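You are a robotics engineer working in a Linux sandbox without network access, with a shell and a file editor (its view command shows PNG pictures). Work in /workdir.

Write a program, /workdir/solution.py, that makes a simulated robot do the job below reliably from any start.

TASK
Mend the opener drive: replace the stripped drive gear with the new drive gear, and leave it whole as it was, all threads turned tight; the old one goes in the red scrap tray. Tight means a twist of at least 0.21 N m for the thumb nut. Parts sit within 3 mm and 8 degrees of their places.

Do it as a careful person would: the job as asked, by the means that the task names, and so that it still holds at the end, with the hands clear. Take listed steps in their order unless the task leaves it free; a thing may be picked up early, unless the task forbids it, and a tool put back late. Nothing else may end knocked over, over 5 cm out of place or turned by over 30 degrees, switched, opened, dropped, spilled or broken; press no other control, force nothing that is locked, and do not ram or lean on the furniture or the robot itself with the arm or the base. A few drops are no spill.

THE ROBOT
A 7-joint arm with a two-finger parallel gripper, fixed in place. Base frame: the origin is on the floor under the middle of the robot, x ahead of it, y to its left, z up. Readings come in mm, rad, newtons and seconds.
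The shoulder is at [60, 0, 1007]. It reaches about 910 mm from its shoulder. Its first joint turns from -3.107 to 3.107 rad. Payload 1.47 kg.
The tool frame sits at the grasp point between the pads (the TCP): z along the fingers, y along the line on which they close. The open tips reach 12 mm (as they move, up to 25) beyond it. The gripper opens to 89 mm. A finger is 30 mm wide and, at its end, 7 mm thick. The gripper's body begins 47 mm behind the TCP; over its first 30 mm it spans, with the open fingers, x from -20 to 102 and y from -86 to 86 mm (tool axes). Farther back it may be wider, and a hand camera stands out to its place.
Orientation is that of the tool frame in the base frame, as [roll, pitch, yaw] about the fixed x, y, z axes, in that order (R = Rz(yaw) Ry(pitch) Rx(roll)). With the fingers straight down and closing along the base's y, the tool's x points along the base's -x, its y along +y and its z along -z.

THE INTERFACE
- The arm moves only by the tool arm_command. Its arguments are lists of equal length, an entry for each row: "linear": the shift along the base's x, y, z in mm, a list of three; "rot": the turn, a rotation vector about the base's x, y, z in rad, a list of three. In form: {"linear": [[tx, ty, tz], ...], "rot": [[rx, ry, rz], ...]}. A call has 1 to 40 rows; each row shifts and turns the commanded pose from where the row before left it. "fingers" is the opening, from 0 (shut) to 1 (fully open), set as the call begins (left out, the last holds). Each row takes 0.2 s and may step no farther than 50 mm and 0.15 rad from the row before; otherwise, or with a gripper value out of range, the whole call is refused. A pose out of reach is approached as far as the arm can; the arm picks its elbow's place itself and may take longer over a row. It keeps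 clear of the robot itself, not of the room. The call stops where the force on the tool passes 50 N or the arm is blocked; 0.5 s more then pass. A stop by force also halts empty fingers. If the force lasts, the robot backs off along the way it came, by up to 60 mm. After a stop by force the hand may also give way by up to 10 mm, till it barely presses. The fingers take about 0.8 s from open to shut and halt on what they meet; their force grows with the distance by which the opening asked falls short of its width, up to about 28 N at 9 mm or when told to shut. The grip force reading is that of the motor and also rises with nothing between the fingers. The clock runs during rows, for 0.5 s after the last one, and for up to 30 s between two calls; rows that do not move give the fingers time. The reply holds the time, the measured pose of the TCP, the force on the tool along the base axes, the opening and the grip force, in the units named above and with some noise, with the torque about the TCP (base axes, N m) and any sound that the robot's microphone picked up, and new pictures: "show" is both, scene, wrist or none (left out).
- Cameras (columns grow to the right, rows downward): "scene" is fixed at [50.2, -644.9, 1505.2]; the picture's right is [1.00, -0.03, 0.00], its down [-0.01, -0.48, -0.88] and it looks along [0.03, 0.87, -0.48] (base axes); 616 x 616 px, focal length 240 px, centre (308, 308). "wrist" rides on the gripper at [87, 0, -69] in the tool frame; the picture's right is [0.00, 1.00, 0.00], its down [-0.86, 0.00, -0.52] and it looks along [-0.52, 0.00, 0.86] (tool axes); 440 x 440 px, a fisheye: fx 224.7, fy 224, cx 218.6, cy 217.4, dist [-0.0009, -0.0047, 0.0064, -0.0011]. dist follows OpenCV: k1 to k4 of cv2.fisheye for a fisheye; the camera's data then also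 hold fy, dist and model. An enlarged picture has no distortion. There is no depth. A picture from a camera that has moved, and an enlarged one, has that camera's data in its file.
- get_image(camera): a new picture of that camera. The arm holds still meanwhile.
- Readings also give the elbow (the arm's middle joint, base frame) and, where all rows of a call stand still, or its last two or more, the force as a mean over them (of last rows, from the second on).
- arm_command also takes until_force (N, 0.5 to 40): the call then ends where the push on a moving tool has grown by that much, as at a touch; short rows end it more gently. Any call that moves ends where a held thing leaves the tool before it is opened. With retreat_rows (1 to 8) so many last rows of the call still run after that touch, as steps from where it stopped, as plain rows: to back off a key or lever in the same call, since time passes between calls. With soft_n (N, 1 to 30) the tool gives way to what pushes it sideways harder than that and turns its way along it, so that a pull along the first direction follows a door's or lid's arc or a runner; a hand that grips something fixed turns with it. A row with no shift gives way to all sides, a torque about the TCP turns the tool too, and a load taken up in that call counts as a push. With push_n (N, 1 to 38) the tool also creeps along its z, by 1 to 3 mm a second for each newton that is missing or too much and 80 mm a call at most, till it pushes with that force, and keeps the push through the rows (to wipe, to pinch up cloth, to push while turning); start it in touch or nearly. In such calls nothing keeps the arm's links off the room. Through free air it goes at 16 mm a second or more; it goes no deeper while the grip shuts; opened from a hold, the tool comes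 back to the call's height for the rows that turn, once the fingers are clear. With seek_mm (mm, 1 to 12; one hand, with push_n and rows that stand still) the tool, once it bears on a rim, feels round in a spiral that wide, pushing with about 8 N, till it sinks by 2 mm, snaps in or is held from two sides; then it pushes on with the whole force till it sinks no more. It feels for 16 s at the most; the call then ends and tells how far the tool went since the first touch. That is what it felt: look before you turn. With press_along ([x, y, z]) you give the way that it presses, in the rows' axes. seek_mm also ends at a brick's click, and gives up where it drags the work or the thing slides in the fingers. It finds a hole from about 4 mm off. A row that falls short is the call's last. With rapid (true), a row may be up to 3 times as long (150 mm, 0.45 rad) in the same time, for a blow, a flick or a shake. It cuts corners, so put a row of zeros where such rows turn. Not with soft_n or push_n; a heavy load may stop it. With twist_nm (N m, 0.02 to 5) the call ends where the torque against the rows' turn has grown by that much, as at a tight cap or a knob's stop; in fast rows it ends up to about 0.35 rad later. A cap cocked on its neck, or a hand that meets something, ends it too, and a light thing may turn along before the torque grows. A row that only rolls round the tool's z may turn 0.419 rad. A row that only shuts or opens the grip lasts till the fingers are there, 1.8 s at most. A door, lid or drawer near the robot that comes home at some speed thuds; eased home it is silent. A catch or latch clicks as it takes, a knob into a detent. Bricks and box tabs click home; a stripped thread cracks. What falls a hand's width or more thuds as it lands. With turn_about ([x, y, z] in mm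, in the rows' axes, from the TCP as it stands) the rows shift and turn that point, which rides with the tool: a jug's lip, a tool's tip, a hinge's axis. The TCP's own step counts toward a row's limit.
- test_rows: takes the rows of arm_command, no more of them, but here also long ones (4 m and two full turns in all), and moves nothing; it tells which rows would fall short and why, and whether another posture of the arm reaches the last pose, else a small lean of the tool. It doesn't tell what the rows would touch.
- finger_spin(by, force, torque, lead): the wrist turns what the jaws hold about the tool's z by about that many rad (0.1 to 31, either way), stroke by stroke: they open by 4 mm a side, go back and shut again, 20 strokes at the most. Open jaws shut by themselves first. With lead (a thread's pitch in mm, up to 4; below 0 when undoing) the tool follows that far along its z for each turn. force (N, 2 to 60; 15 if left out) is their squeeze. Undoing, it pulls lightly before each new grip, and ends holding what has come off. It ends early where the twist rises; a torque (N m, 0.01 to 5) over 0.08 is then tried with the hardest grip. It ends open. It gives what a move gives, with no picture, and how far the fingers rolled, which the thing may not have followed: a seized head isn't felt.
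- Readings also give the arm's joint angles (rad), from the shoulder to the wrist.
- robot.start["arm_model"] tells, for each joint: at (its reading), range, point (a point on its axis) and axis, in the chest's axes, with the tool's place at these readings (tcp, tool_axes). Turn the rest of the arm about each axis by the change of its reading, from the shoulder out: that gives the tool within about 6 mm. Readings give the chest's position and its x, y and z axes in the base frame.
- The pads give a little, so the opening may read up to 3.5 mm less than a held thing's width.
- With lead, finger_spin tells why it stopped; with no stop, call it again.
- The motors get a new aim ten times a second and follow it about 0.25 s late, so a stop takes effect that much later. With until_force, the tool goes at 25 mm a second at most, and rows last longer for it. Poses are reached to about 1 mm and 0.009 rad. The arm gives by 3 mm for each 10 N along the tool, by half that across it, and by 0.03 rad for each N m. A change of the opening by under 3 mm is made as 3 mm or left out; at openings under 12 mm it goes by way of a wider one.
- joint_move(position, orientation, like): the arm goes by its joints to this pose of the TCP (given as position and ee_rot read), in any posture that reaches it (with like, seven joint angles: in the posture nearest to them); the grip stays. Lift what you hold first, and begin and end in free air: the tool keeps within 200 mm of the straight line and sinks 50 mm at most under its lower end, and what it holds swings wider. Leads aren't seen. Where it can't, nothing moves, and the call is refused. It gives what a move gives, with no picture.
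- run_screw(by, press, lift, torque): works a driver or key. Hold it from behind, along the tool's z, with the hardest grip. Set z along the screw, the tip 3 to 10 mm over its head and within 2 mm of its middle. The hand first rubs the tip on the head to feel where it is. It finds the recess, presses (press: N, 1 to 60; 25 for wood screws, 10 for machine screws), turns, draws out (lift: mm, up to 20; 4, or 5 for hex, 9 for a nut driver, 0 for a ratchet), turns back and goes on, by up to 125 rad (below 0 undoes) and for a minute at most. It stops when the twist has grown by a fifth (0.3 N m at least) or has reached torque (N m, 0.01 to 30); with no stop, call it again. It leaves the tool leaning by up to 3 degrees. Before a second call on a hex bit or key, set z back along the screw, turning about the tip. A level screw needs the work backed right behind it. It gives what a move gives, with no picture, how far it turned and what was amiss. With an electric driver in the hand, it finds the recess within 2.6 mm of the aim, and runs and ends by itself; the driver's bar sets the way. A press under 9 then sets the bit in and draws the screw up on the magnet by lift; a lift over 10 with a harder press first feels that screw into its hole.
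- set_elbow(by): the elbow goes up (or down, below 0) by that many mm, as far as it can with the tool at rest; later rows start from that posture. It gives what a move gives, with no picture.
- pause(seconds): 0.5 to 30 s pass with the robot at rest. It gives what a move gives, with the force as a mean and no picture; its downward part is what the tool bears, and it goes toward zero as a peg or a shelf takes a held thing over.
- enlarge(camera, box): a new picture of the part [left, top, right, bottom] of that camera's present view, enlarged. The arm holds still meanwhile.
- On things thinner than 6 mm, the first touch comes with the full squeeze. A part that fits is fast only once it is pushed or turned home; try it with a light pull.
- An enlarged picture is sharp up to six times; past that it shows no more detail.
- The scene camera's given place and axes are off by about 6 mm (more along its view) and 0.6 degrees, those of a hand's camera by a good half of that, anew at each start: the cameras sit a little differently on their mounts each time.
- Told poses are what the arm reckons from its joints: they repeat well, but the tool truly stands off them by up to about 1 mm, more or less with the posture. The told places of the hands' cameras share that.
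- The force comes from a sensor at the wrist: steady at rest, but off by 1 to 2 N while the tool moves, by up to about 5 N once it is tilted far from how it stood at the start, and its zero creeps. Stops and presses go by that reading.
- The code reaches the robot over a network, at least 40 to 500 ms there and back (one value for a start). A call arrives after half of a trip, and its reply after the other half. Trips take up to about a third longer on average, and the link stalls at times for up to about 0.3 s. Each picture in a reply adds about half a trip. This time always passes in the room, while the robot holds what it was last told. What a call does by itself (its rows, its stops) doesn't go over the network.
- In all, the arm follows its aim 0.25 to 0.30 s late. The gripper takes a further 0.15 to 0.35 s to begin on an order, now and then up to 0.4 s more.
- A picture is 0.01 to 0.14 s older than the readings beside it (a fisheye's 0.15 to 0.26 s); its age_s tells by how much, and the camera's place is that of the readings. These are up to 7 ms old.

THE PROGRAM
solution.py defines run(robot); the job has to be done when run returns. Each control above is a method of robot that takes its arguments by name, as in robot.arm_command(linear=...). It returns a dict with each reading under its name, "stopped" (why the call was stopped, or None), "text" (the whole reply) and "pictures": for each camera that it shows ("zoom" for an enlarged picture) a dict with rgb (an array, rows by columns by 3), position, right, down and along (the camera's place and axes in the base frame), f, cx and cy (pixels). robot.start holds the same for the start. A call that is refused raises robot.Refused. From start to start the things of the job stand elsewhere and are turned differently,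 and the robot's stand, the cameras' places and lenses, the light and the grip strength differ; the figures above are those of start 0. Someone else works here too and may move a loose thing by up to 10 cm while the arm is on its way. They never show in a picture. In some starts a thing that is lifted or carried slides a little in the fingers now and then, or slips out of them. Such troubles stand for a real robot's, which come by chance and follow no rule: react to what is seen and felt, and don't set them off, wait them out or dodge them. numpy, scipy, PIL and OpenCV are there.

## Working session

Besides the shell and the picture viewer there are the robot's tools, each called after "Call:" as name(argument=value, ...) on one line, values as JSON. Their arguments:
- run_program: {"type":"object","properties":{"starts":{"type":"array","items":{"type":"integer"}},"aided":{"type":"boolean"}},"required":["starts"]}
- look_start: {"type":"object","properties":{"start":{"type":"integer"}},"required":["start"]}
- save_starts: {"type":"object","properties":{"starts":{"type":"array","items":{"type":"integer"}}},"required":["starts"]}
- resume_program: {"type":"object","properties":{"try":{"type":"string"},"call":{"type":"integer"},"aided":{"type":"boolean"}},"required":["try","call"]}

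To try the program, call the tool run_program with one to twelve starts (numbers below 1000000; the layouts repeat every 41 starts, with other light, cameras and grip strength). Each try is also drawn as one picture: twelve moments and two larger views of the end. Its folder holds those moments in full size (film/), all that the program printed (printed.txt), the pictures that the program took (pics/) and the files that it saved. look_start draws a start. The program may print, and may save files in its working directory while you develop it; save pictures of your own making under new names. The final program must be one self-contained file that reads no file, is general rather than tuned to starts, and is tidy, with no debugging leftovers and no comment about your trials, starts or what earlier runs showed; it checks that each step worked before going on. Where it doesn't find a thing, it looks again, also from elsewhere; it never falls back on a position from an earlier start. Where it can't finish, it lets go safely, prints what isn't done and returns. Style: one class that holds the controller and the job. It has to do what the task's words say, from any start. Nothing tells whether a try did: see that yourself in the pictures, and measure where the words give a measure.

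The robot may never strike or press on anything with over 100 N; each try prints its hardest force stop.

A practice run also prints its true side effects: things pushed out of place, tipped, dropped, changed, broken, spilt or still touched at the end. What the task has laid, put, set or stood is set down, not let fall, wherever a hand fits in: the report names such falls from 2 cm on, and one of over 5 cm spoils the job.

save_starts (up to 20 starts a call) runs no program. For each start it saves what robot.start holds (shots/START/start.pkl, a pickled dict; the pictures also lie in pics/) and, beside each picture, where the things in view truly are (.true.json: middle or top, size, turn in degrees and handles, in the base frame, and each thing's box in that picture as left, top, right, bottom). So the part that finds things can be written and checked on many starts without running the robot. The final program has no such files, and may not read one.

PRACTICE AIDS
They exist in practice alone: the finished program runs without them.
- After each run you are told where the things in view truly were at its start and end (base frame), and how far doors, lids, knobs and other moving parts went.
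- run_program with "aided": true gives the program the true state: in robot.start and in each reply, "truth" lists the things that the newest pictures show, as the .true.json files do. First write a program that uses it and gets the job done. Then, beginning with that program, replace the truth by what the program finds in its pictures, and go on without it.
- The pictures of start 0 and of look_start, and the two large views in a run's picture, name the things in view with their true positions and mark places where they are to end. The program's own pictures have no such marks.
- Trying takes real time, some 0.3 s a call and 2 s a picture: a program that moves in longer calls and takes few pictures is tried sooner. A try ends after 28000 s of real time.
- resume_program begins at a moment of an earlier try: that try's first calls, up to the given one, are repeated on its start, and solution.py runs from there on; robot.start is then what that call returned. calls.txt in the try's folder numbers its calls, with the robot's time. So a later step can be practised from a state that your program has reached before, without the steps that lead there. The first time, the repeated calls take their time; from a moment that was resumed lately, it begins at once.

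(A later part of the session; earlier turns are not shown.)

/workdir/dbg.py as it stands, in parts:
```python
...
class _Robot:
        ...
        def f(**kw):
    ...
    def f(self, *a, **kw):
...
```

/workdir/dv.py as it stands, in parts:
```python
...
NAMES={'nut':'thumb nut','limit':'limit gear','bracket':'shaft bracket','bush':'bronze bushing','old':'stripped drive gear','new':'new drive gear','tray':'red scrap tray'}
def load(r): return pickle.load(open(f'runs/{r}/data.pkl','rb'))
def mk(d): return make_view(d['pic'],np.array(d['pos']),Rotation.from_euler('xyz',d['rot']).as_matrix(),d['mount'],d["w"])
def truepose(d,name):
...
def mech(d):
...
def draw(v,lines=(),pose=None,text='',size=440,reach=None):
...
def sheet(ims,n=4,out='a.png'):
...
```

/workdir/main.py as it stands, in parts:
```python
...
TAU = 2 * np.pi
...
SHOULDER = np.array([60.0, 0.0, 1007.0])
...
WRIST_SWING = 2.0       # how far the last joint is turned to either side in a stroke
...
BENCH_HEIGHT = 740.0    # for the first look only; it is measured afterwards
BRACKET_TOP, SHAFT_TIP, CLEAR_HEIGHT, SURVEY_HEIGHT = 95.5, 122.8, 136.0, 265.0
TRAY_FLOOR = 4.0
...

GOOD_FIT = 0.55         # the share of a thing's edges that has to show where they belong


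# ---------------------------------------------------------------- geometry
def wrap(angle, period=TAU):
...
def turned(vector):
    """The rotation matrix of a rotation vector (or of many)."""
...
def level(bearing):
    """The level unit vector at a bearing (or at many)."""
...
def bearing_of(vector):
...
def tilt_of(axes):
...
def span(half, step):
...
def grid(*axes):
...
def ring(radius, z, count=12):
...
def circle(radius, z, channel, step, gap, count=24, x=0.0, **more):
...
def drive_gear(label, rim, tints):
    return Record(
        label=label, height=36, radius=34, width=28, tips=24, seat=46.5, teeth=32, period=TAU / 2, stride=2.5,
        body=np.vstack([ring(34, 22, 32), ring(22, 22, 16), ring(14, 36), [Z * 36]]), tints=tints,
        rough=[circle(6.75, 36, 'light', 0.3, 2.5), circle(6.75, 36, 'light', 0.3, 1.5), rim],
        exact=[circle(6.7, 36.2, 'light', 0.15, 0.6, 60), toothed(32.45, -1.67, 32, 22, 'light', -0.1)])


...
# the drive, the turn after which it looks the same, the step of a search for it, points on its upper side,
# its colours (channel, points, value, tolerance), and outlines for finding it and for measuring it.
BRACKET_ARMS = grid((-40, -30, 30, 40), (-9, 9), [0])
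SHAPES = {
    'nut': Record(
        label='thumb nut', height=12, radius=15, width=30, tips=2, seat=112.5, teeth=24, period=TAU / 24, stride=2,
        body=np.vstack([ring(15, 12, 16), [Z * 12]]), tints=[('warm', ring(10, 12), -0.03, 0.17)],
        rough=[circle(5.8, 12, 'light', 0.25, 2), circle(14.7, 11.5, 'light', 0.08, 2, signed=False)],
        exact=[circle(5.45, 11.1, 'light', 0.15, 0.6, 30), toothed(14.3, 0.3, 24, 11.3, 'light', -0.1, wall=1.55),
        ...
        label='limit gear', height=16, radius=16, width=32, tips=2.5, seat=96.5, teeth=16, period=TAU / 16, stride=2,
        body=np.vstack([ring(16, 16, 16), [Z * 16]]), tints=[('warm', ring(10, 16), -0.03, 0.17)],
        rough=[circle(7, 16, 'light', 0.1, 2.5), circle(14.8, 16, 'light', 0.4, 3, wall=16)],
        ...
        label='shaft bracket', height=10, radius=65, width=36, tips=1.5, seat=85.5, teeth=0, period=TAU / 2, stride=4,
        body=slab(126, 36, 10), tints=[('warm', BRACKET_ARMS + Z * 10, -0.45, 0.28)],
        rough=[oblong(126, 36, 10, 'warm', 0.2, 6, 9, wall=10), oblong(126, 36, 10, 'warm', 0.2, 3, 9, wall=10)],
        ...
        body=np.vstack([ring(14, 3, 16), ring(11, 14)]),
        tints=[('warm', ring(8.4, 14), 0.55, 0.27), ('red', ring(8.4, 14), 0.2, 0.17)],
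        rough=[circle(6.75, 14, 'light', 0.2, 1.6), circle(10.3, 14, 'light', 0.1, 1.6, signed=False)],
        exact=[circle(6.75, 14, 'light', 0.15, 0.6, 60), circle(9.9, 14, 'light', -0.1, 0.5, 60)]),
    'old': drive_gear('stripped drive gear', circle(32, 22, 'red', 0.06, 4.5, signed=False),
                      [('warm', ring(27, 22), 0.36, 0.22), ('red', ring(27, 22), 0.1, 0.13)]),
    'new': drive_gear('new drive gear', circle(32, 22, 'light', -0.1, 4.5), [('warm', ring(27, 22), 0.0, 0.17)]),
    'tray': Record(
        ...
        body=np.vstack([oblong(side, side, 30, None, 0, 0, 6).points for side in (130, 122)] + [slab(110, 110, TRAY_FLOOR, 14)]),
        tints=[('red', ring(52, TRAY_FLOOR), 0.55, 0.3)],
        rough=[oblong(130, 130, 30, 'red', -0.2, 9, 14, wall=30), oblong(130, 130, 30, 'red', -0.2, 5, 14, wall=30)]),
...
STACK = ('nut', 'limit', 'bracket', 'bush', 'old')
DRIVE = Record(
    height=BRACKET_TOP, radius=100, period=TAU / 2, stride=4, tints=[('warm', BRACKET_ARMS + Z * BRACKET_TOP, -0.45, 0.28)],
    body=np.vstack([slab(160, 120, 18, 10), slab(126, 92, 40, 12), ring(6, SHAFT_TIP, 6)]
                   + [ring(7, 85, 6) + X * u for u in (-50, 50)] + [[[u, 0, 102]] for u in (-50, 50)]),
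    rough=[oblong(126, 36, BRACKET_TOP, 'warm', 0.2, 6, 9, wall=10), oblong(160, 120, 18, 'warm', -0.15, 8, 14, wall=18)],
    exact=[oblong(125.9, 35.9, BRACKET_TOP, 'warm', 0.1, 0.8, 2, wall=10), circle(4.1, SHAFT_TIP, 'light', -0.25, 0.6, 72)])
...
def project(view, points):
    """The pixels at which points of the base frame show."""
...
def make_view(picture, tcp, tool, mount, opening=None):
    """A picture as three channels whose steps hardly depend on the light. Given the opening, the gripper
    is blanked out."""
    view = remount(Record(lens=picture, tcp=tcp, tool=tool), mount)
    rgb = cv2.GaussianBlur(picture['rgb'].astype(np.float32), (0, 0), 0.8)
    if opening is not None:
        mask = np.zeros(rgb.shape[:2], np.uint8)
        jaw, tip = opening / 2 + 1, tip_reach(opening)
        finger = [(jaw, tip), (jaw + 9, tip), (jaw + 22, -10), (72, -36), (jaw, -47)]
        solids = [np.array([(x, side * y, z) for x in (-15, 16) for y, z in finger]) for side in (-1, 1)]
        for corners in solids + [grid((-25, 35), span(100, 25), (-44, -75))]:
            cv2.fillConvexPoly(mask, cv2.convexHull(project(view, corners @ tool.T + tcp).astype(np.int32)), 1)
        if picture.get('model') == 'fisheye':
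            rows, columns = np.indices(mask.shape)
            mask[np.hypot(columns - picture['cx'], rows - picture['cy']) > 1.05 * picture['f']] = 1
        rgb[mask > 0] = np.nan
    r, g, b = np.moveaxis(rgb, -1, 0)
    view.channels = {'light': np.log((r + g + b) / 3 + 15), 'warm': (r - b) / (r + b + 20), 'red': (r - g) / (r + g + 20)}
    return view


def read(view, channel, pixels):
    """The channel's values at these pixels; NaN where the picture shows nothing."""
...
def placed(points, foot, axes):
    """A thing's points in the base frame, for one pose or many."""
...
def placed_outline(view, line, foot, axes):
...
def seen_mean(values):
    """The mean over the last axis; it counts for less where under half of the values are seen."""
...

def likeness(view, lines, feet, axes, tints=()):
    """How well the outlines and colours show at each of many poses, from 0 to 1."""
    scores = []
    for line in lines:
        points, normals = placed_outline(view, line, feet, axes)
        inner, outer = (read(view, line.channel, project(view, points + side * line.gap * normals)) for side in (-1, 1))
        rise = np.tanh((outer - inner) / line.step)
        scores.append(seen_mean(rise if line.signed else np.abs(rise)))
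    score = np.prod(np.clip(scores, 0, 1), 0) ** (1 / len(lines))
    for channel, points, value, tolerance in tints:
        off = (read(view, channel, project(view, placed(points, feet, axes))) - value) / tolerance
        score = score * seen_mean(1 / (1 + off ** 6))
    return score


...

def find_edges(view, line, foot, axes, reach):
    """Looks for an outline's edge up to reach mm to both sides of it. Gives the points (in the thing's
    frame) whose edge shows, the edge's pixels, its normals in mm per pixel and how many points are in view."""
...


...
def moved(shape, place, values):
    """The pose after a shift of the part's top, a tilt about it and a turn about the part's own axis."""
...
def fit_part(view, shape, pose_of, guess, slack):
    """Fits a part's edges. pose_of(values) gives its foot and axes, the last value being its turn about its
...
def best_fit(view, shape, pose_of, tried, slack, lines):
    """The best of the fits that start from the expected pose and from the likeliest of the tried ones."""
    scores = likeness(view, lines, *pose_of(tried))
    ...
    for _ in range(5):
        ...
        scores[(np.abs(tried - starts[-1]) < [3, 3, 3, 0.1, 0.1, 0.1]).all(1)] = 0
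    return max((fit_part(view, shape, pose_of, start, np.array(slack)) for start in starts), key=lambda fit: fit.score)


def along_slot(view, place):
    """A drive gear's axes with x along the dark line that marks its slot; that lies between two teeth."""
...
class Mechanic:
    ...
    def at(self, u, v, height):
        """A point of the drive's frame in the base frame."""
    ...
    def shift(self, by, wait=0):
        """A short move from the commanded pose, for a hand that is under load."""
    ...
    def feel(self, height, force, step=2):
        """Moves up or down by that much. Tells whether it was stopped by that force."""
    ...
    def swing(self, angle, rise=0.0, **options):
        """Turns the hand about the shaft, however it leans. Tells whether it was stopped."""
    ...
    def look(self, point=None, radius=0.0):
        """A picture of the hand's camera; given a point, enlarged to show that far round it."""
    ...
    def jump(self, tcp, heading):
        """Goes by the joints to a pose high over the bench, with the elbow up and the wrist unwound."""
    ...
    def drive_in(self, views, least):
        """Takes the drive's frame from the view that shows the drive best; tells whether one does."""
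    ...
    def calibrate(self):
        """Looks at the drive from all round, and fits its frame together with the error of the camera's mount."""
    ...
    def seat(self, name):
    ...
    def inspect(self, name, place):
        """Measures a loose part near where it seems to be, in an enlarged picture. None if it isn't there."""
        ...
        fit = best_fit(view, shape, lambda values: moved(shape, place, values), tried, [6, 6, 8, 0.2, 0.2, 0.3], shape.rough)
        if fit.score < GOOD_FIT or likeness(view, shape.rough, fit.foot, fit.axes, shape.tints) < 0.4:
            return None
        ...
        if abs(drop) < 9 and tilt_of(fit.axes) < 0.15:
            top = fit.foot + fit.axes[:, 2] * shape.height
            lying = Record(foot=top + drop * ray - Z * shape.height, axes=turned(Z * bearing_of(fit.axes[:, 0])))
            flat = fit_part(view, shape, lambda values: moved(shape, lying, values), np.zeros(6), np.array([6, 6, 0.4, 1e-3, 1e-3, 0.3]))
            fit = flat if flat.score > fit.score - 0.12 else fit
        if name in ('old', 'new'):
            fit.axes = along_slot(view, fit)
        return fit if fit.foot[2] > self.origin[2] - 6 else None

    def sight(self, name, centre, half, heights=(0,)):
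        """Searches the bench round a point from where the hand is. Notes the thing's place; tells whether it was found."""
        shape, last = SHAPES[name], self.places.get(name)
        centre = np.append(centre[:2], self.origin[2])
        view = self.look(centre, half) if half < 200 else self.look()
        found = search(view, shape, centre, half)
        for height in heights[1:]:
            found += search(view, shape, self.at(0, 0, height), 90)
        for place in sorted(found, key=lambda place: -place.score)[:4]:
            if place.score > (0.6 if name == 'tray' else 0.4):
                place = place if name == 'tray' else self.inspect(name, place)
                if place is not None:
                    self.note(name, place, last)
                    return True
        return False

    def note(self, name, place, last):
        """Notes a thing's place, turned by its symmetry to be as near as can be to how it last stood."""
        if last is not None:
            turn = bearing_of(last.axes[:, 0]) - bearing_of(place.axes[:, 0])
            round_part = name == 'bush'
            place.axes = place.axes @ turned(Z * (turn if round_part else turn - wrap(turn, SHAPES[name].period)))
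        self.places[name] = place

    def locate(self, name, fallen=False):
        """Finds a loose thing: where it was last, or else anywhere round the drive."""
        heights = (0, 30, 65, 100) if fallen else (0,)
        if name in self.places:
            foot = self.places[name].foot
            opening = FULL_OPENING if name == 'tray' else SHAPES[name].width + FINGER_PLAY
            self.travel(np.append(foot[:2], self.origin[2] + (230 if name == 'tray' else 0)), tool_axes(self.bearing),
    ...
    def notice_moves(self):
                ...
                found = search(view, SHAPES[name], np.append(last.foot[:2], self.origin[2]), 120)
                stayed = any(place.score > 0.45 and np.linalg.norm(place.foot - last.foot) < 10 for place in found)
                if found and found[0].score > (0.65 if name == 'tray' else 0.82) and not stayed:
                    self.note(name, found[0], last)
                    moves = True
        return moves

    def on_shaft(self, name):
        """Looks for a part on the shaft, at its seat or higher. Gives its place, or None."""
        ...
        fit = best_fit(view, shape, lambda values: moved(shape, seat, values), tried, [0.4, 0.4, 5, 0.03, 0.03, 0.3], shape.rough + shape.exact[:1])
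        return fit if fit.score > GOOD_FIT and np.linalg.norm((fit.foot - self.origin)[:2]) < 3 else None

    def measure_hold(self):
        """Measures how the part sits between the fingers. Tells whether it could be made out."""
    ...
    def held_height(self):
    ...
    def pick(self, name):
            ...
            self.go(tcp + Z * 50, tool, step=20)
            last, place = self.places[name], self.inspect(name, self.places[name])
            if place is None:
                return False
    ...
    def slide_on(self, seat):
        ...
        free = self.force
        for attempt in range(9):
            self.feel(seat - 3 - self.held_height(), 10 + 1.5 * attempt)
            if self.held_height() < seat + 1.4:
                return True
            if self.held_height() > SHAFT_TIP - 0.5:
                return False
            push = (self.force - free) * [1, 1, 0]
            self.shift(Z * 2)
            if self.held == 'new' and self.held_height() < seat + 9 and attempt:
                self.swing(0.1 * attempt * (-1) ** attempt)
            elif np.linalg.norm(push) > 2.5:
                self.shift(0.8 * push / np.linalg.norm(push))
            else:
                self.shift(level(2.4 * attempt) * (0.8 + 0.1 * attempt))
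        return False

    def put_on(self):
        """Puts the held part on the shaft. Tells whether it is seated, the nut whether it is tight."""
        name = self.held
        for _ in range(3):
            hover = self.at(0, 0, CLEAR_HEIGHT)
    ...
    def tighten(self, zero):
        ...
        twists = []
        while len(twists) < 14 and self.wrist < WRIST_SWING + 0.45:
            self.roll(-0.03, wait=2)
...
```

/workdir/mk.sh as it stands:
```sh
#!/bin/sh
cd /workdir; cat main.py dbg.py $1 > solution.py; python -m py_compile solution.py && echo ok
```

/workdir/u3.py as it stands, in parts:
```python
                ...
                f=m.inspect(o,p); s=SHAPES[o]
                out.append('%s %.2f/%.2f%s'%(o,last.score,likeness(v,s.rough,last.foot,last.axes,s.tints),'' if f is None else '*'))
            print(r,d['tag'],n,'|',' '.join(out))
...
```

```bash
cd /workdir; cat > ed.py <<'EOF'
class Ed:
    def __init__(s,f='main.py'): s.f=f; s.s=open(f).read()
    def __call__(s,a,b,n=1):
        assert s.s.count(a)==n,(s.s.count(a),a)
        s.s=s.s.replace(a,b)
    def between(s,a,b,new):
        assert s.s.count(a)==1,(s.s.count(a),a)
        i=s.s.index(a); j=s.s.index(b,i+1); s.s=s.s[:i]+new+s.s[j:]
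    def save(s): open(s.f,'w').write(s.s)
EOF
python - <<'EOF'
from ed import Ed
rep=Ed()
rep("GOOD_FIT = 0.55         # the share of a thing's edges that has to show where they belong\n",
"GOOD_FIT = 0.55         # the share of a thing's edges that has to show where they belong\nGLARE = np.log(200)     # the lightness from which a colour may be washed out\n")
rep("""        for corners in solids + [grid((-25, 35), span(100, 25), (-44, -75))]:
""","""        for corners in solids + [grid((-25, 35), (y, y + 25), (-44, -75)) for y in range(-100, 100, 25)]:
""")
rep.between("def likeness(","def find_edges(",'''def tint_match(view, points, channel, value, tolerance):
    """How well the colour at each point matches, from 0 to 1; glare may hide any colour."""
    pixels = project(view, points)
    match = 1 / (1 + ((read(view, channel, pixels) - value) / tolerance) ** 6)
    return np.maximum(match, 0.8 * (read(view, 'light', pixels) > GLARE))


def colour_likeness(view, shape, feet, axes):
    """How well a shape's colours show at each of many poses, from 0 to 1."""
    return np.prod([seen_mean(tint_match(view, placed(shape.face, feet, axes), *tint)) for tint in shape.tints], 0)


def likeness(view, lines, feet, axes):
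    """How well the outlines show at each of many poses, from 0 to 1."""
    scores = []
    for line in lines:
        points, normals = placed_outline(view, line, feet, axes)
        inner, outer = (read(view, line.channel, project(view, points + side * line.gap * normals)) for side in (-1, 1))
        rise = np.tanh((outer - inner) / line.step)
        scores.append(seen_mean(rise if line.signed else np.abs(rise)))
    return np.prod(np.clip(scores, 0, 1), 0) ** (1 / len(lines))


def search(view, shape, centre, half):
    """The likeliest places of a shape that stands level at the centre's height, within half of it."""
    offsets = grid(span(half, shape.stride), span(half, shape.stride), [0])
    feet, large = centre + offsets[np.linalg.norm(offsets, axis=1) < 1.15 * half], shape.radius > 40
    probes = ring(np.hypot(*shape.face[0, :2]), shape.face[0, 2], 10 if large else 4)
    for tint in shape.tints:
        feet = feet[(tint_match(view, feet[:, None] + probes, *tint) > 0.17).sum(1) >= (2 if large else 3)]
    if not len(feet):
        return []
    turns = turned(np.outer(np.arange(0, shape.period, 0.1) if large else [0.0], Z))
    scores = np.hstack([[likeness(view, shape.rough, some, axes) * colour_likeness(view, shape, some, axes) for axes in turns]
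                        for some in np.array_split(feet, len(feet) // 2000 + 1)])
    best, places = scores.max(0), []
    while len(places) < 4 and best.max() > 0:
        k = np.argmax(best)
        places.append(Record(score=best[k], foot=feet[k], axes=turns[np.argmax(scores[:, k])]))
        best[np.linalg.norm(feet - feet[k], axis=1) < shape.radius] = 0
    return places


''')
rep("ring(14, 36), [Z * 36]]), tints=tints,","ring(14, 36), [Z * 36]]), face=ring(27, 22), tints=tints,")
rep("# its colours (channel, points, value, tolerance), and outlines","# points on its face with their colours (channel, value, tolerance), and outlines")
rep("tints=[('warm', ring(10, 12), -0.03, 0.17)]","face=ring(10, 12), tints=[('warm', -0.03, 0.17)]")
rep("tints=[('warm', ring(10, 16), -0.03, 0.17)]","face=ring(10, 16), tints=[('warm', -0.03, 0.17)]")
rep("tints=[('warm', BRACKET_ARMS + Z * 10, -0.45, 0.28)]","face=BRACKET_ARMS + Z * 10, tints=[('warm', -0.45, 0.28)]")
rep("tints=[('warm', ring(8.4, 14), 0.55, 0.27), ('red', ring(8.4, 14), 0.2, 0.17)]","face=ring(8.4, 14), tints=[('warm', 0.55, 0.27), ('red', 0.2, 0.17)]")
rep("[('warm', ring(27, 22), 0.36, 0.22), ('red', ring(27, 22), 0.1, 0.13)]","[('warm', 0.36, 0.22), ('red', 0.1, 0.13)]")
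rep("[('warm', ring(27, 22), 0.0, 0.17)]","[('warm', 0.0, 0.17)]")
rep("tints=[('red', ring(52, TRAY_FLOOR), 0.55, 0.3)]","face=ring(52, TRAY_FLOOR), tints=[('red', 0.55, 0.3)]")
rep("tints=[('warm', BRACKET_ARMS + Z * BRACKET_TOP, -0.45, 0.28)]","face=BRACKET_ARMS + Z * BRACKET_TOP, tints=[('warm', -0.45, 0.28)]")
rep("circle(9.9, 14, 'light', -0.1, 0.5, 60)]","circle(9.9, 14, 'light', -0.1, 0.5, 60),\n               circle(14, 2.5, 'warm', -0.1, 0.6, 40, wall=2)]")
rep('''    """The best of the fits that start from the expected pose and from the likeliest of the tried ones."""''',
    '''    """The fit that starts from the expected pose, unless one from the likeliest of the tried ones is clearly better."""''')
rep('''    return max((fit_part(view, shape, pose_of, start, np.array(slack)) for start in starts), key=lambda fit: fit.score)
''','''    fits = [fit_part(view, shape, pose_of, start, np.array(slack)) for start in starts]
    return max(fits, key=lambda fit: fit.score + 0.06 * (fit is fits[0]))
''')
rep.between("        if fit.score < GOOD_FIT or likeness(view, shape.rough, fit.foot","    def note(self",'''        top = fit.foot + fit.axes[:, 2] * shape.height
        lying = Record(foot=top + (self.origin[2] + shape.height - top[2]) * ray - Z * shape.height,
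                       axes=turned(Z * bearing_of(fit.axes[:, 0])))
        flat = fit_part(view, shape, lambda values: moved(shape, lying, values), np.zeros(6), np.array([6, 6, 0.4, 1e-3, 1e-3, 0.3]))
        fit = flat if flat.score > fit.score - 0.12 else fit
        if (fit.score + 0.25 * likeness(view, shape.rough, fit.foot, fit.axes) < GOOD_FIT + 0.2 or self.claimed(name, fit)
                or colour_likeness(view, shape, fit.foot, fit.axes) < 0.4 or fit.foot[2] < self.origin[2] - 6):
            return None
        if name in ('old', 'new'):
            fit.axes = along_slot(view, fit)
        return fit

    def claimed(self, name, place):
        """Whether another part is known to stand there."""
        return any(np.linalg.norm(place.foot - other.foot) < 9 for label, other in self.places.items() if label not in (name, 'tray'))

    def confirm(self, name, found, least):
        """Notes a thing at the first of the found places that stands a closer look. Tells whether one did."""
        for place in sorted(found, key=lambda place: -place.score)[:5]:
            if name == 'tray':
                place = place if place.score > 0.6 else None
            else:
                place = self.inspect(name, place) if place.score > least and not self.claimed(name, place) else None
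            if place is not None:
                self.note(name, place)
                return True
        return False

    def sight(self, name, centre, half, heights=(0,)):
        """Searches the bench round a point from where the hand is, and the drive at the further heights."""
        centre = np.append(centre[:2], self.origin[2])
        view = self.look(centre, half) if half < 200 else self.look()
        found = search(view, SHAPES[name], centre, half)
        for height in heights[1:]:
            found += search(view, SHAPES[name], self.at(0, 0, height), 90)
        return self.confirm(name, found, 0.4)

''')
rep('''    def note(self, name, place, last):
        """Notes a thing's place, turned by its symmetry to be as near as can be to how it last stood."""
        if last is not None:
            turn = bearing_of(last.axes[:, 0]) - bearing_of(place.axes[:, 0])
            round_part = name == 'bush'
            place.axes = place.axes @ turned(Z * (turn if round_part else turn - wrap(turn, SHAPES[name].period)))
''','''    def note(self, name, place):
        """Notes a thing's place, turned by its symmetry to be as near as can be to how it last stood."""
        if name in self.places:
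            turn = bearing_of(self.places[name].axes[:, 0]) - bearing_of(place.axes[:, 0])
            place.axes = place.axes @ turned(Z * (turn if name == 'bush' else turn - wrap(turn, SHAPES[name].period)))
''')
rep('''                stayed = any(place.score > 0.45 and np.linalg.norm(place.foot - last.foot) < 10 for place in found)
                if found and found[0].score > (0.65 if name == 'tray' else 0.82) and not stayed:
                    self.note(name, found[0], last)
                    moves = True
''','''                if not any(place.score > 0.4 and np.linalg.norm(place.foot - last.foot) < 10 for place in found):
                    moves |= self.confirm(name, found, 0.7)
''')
rep("fit.score > GOOD_FIT and np.linalg","fit.score > 0.85 * GOOD_FIT and np.linalg")
rep('''            last, place = self.places[name], self.inspect(name, self.places[name])
''','''            place = self.inspect(name, self.places[name])
''')
rep("            self.note(name, place, last)\n","            self.note(name, place)\n")
rep.between("        for attempt in range(9):\n            self.feel(seat","    def put_on(",'''        for attempt in range(9):
            self.feel(seat - 3 - self.held_height(), 10 + attempt)
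            if self.held_height() > seat + 1.4:
                self.measure_hold()
            if self.held_height() < seat + 1.4:
                return True
            if self.held_height() > SHAFT_TIP - 0.5:
                return False
            self.shift(Z * 2.5)
            push = (self.force - free) * [1, 1, 0]
            on_pin = self.held == 'new' and self.held_height() < seat + 11
            if np.linalg.norm(push) > 1.5:
                self.shift(0.7 * push / np.linalg.norm(push))
            elif not on_pin:
                self.shift(level(2.4 * attempt) * (0.8 + 0.1 * attempt))
            if on_pin:
                self.swing(0.08 * attempt * (-1) ** attempt)
        return False

''')
rep("while len(twists) < 14 and self.wrist < WRIST_SWING + 0.45:","while len(twists) < 20 and self.wrist < WRIST_SWING + 0.6:")
rep.save()
EOF
sed -i 's/likeness(v,s.rough,last.foot,last.axes,s.tints)/likeness(v,s.rough,last.foot,last.axes)*colour_likeness(v,s,last.foot,last.axes)/' u3.py
cat > u2.py <<'EOF'
from dv import *
import main,glob,collections
_b=main.best_fit
def bf(*a):
    global last; last=_b(*a); return last
main.best_fit=bf
S=collections.defaultdict(list)
for r in sorted(sum([glob.glob('runs/'+a) for a in sys.argv[1:]],[])):
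    r=r[5:]
    for d in load(r):
        k=d['stack'][-1]
        if k not in('inspect','measure_hold','on_shaft'): continue
        m=mech(d); v=mk(d); f=None
        if k=='inspect':
            c=[(np.linalg.norm(project(v,np.array(d['truth'][NAMES[n]]['centre']))-220),n) for n in STACK+('new',) if NAMES[n] in d['truth'] and d['truth'][NAMES[n]]['centre'][2]<780]
            dist,n=min(c)
            if dist>60: continue
            p=truepose(d,n); m.places={}; f=m.inspect(n,Record(foot=p.foot+[1,-1,0],axes=p.axes))
        if k=='measure_hold':
            n=d['held']; p=truepose(d,n); f=last if m.measure_hold() else None
        if k=='on_shaft':
            n=[x for x in ('nut','limit','bracket','bush','new','old') if x in d['mounted']]
            if 'recover' in d['stack'] or not n: continue
            n=n[0]; p=truepose(d,n); f=m.on_shaft(n)
        if f is None: print(r,d['tag'],n,'NONE %.2f'%last.score); continue
        e=f.foot+f.axes[:,2]*SHAPES[n].height/2-p.foot-Z*SHAPES[n].height/2; t=np.degrees(tilt_of(f.axes))
        S[k,n].append([f.score,np.abs(e).max(),abs(t-p.tilt)])
        if np.abs(e).max()>2.3 or abs(t-p.tilt)>2 or f.score<0.62: print(r,d['tag'],n,'%.2f'%f.score,e,'%.1f'%t,p.tilt)
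for k in sorted(S): a=np.array(S[k]); print(k,len(a),'score min %.2f med %.2f'%(a[:,0].min(),np.median(a[:,0])),'err max %.1f tilt max %.1f'%(a[:,1].max(),a[:,2].max()))
EOF
python u2.py '019*' '020*'; cat > u4.py <<'EOF'
from dv import *
ims=[]
for d in load('020_start1')[:2]:
    v=mk(d); ims.append(draw(v,text=d['tag'])); t=time.time(); print([(p.score,p.foot) for p in search(v,DRIVE,np.array([60,0,740.]),720)],time.time()-t)
for d in load('020_start11'):
    if d['stack'][-1]=='notice_moves': ims.append(draw(mk(d),text=d['tag']))
d=load('020_start11')[-3]; ims.append(draw(mk(d),text=d['tag']))
sheet(ims[:8],4)
EOF
python u4.py
```

```text
020_start11 34_on_shaft_ new 0.54 [-0.43  0.59  0.3 ] 0.8 0
('inspect', 'bracket') 13 score min 0.74 med 0.81 err max 1.6 tilt max 0.0
('inspect', 'bush') 32 score min 0.78 med 0.94 err max 1.6 tilt max 0.0
('inspect', 'limit') 13 score min 0.77 med 0.82 err max 1.0 tilt max 0.0
('inspect', 'new') 18 score min 0.80 med 0.99 err max 1.2 tilt max 0.0
('inspect', 'nut') 14 score min 0.72 med 0.85 err max 1.3 tilt max 0.0
('inspect', 'old') 7 score min 0.97 med 1.00 err max 1.4 tilt max 0.2
('measure_hold', 'bracket') 19 score min 0.79 med 0.87 err max 1.4 tilt max 0.9
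('measure_hold', 'bush') 19 score min 0.74 med 0.86 err max 2.0 tilt max 0.5
('measure_hold', 'limit') 19 score min 0.77 med 0.94 err max 1.7 tilt max 0.7
('measure_hold', 'new') 14 score min 0.88 med 0.92 err max 1.8 tilt max 0.3
('measure_hold', 'nut') 19 score min 0.75 med 0.81 err max 1.8 tilt max 0.6
('measure_hold', 'old') 7 score min 0.72 med 0.77 err max 1.9 tilt max 1.3
('on_shaft', 'bracket') 6 score min 0.80 med 0.82 err max 1.4 tilt max 0.5
('on_shaft', 'bush') 6 score min 0.66 med 0.69 err max 1.3 tilt max 1.0
('on_shaft', 'limit') 6 score min 0.69 med 0.71 err max 1.5 tilt max 0.5
('on_shaft', 'new') 7 score min 0.54 med 0.79 err max 1.3 tilt max 0.8
('on_shaft', 'nut') 6 score min 0.87 med 0.87 err max 1.5 tilt max 0.2
[(np.float64(0.852528233758149), array([652.,  16., 740.])), (np.float64(0.0903537708451462), array([656., -84., 740.])), (np.float64(0.040230870237333134), array([  92., -220.,  740.])), (np.float64(0.03910031524063962), array([564., -44., 740.]))] 1.2776679992675781
[(np.float64(0.7252023710048068), array([652.,  12., 740.])), (np.float64(0.11377251804882836), array([-360., -552.,  740.])), (np.float64(0.1022848202614132), array([-464., -560.,  740.])), (np.float64(0.09152318354388324), array([-100., -284.,  740.]))] 3.928344249725342
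```

View /workdir/a.png

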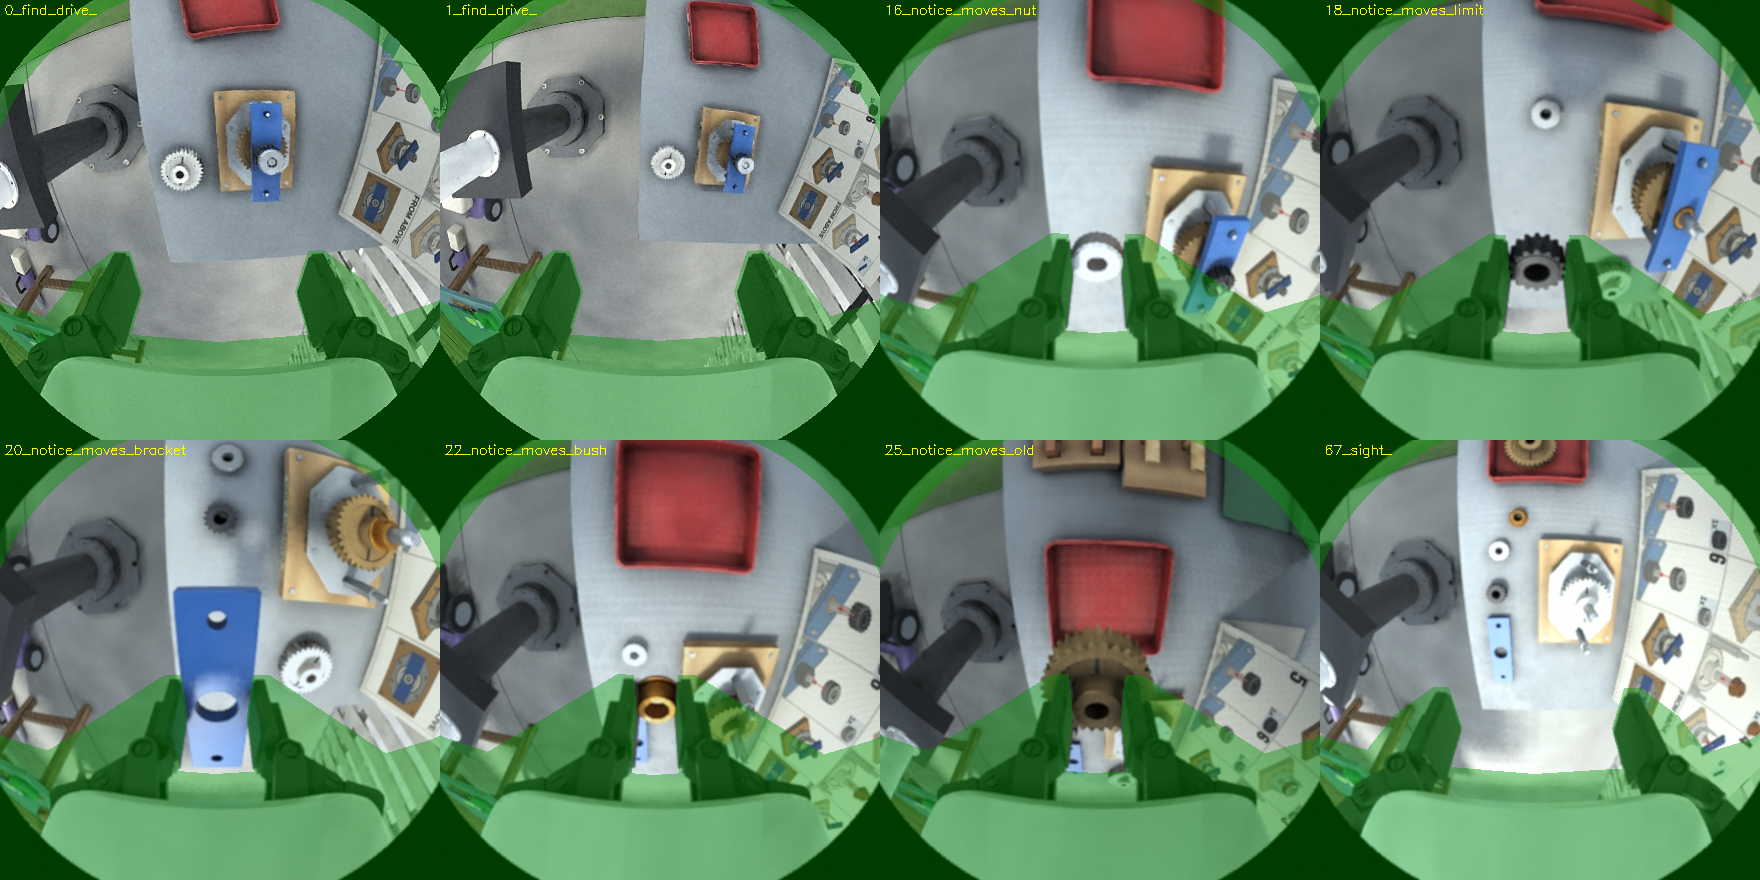

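```bash
cd /workdir; python - <<'EOF'
from ed import Ed
rep=Ed()
rep.between("    def drive_in(self","    def calibrate(self",'''    def drive_in(self, view, least):
        """Takes the drive's frame from a view; tells whether that shows it well enough."""
        found = search(view, DRIVE, SHOULDER * [1, 1, 0] + Z * BENCH_HEIGHT, 720)
        if not found or found[0].score < least:
            return False
        square = bearing_of(found[0].foot - SHOULDER) - TAU / 4
        self.origin, self.bearing = found[0].foot, square + wrap(bearing_of(found[0].axes[:, 0]) - square, TAU / 2)
        return True

    def first_views(self):
        """The pictures of the start, then looks to all sides from high up."""
        pictures, tcp, tool = self.robot.start['pictures'], self.tcp, self.tool
        yield make_view(pictures['wrist'], tcp, tool, self.mount, self.reply['grip_width'])
        yield make_view(pictures['scene'], tcp, tool, self.mount)
        for bearing in bearing_of(tcp - SHOULDER) + np.array([0.0, -0.7, 0.7, -1.4, 1.4]):
            self.bearing = bearing - TAU / 4
            self.jump(SHOULDER + level(bearing) * 450 + Z * 120, self.bearing)
            yield self.look()

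    def find_drive(self):
        """Finds the drive, makes sure of it from above, and measures it."""
        for view in self.first_views():
            if self.drive_in(view, 0.35):
                self.jump(self.at(0, -60, SURVEY_HEIGHT + 20), self.bearing)
                if self.drive_in(self.look(), 0.45) and self.calibrate():
                    self.mounted = set(STACK)
                    self.places = {name: self.seat(name) for name in STACK}
                    return
        raise RuntimeError('the drive was not found')

''')
rep.save()
EOF
cat > u5.py <<'EOF'
from dv import *
import glob,json
for k in list(range(31))+list(range(41,61)):
    s=pickle.load(open(f'shots/{k}/start.pkl','rb')); tcp=np.array(s['position']); tool=Rotation.from_euler('xyz',s['ee_rot']).as_matrix()
    T=[t for f in glob.glob(f'shots/{k}/pics/*.true.json') for t in (lambda j: j if isinstance(j,list) else j.get('things',j.get('truth',[])))(json.load(open(f))) if t['name']=='shaft bracket']
    c=np.array(T[0]['centre'][:2]) if T else np.zeros(2); out=[]
    for cam,w in (('wrist',s['grip_width']),('scene',None)):
        t=time.time(); f=search(make_view(s['pictures'][cam],tcp,tool,np.zeros(6),w),DRIVE,np.array([60,0,740.]),720)
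        out.append('%s %s %.0fs'%(cam,[('%.2f'%p.score,int(np.linalg.norm(p.foot[:2]-c))) for p in f[:2]],time.time()-t))
        if f and f[0].score>0.35: break
    print(k,*out)
EOF
timeout 570 python u5.py
```

```text
0 wrist [('0.60', 4), ('0.04', 95)] 2s
1 wrist [('0.59', 2), ('0.07', 290)] 2s
2 wrist [('0.70', 12), ('0.18', 94)] 6s
3 wrist [('0.66', 3), ('0.16', 200)] 1s
4 wrist [('0.60', 8), ('0.10', 244)] 1s
5 wrist [('0.78', 7), ('0.17', 109)] 3s
6 wrist [('0.61', 7), ('0.20', 133)] 1s
7 wrist [('0.64', 3), ('0.33', 191)] 4s
8 wrist [('0.74', 2), ('0.15', 102)] 9s
9 wrist [('0.64', 6), ('0.11', 142)] 7s
10 wrist [('0.76', 3), ('0.28', 160)] 8s
11 wrist [('0.66', 1), ('0.24', 156)] 5s
12 wrist [('0.68', 3), ('0.12', 166)] 5s
13 wrist [('0.71', 11), ('0.11', 140)] 1s
14 wrist [('0.67', 7), ('0.10', 223)] 1s
15 wrist [('0.77', 4), ('0.07', 96)] 1s
16 wrist [('0.52', 4), ('0.16', 315)] 5s
17 wrist [('0.57', 14), ('0.21', 259)] 4s
18 wrist [('0.68', 5), ('0.05', 96)] 1s
19 wrist [('0.65', 5), ('0.04', 105)] 1s
20 wrist [('0.76', 5), ('0.11', 96)] 1s
21 wrist [('0.69', 8), ('0.12', 545)] 6s
22 wrist [('0.68', 6), ('0.13', 264)] 5s
23 wrist [('0.42', 32), ('0.10', 176)] 3s
24 wrist [('0.47', 16), ('0.10', 100)] 2s
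25 wrist [('0.66', 4), ('0.26', 253)] 4s
26 wrist [('0.76', 3), ('0.11', 209)] 4s
27 wrist [('0.68', 3), ('0.13', 189)] 1s
28 wrist [('0.67', 7), ('0.15', 296)] 6s
29 wrist [('0.64', 5), ('0.19', 95)] 4s
30 wrist [('0.72', 6), ('0.11', 306)] 5s
41 wrist [('0.70', 10), ('0.11', 177)] 2s
42 wrist [('0.68', 8), ('0.16', 310)] 9s
43 wrist [('0.56', 3), ('0.17', 608)] 4s
44 wrist [('0.81', 7), ('0.08', 166)] 3s
45 wrist [('0.37', 5), ('0.11', 238)] 5s
46 wrist [('0.67', 1), ('0.14', 107)] 5s
47 wrist [('0.67', 8), ('0.22', 145)] 4s
48 wrist [('0.52', 7), ('0.09', 148)] 5s
49 wrist [('0.71', 2), ('0.19', 250)] 4s
50 wrist [('0.65', 6), ('0.13', 96)] 1s
51 wrist [('0.65', 5), ('0.19', 145)] 5s
52 wrist [('0.75', 10), ('0.18', 149)] 6s
53 wrist [('0.70', 11), ('0.06', 183)] 1s
54 wrist [('0.68', 2), ('0.15', 97)] 1s
55 wrist [('0.75', 15), ('0.11', 89)] 1s
56 wrist [('0.65', 2), ('0.09', 108)] 1s
57 wrist [('0.45', 10), ('0.13', 109)] 1s
58 wrist [('0.71', 3), ('0.15', 266)] 6s
59 wrist [('0.64', 4), ('0.14', 436)] 10s
60 wrist [('0.78', 5), ('0.07', 100)] 6s
```

```bash
cd /workdir; ./mk.sh
```

```text
ok
```

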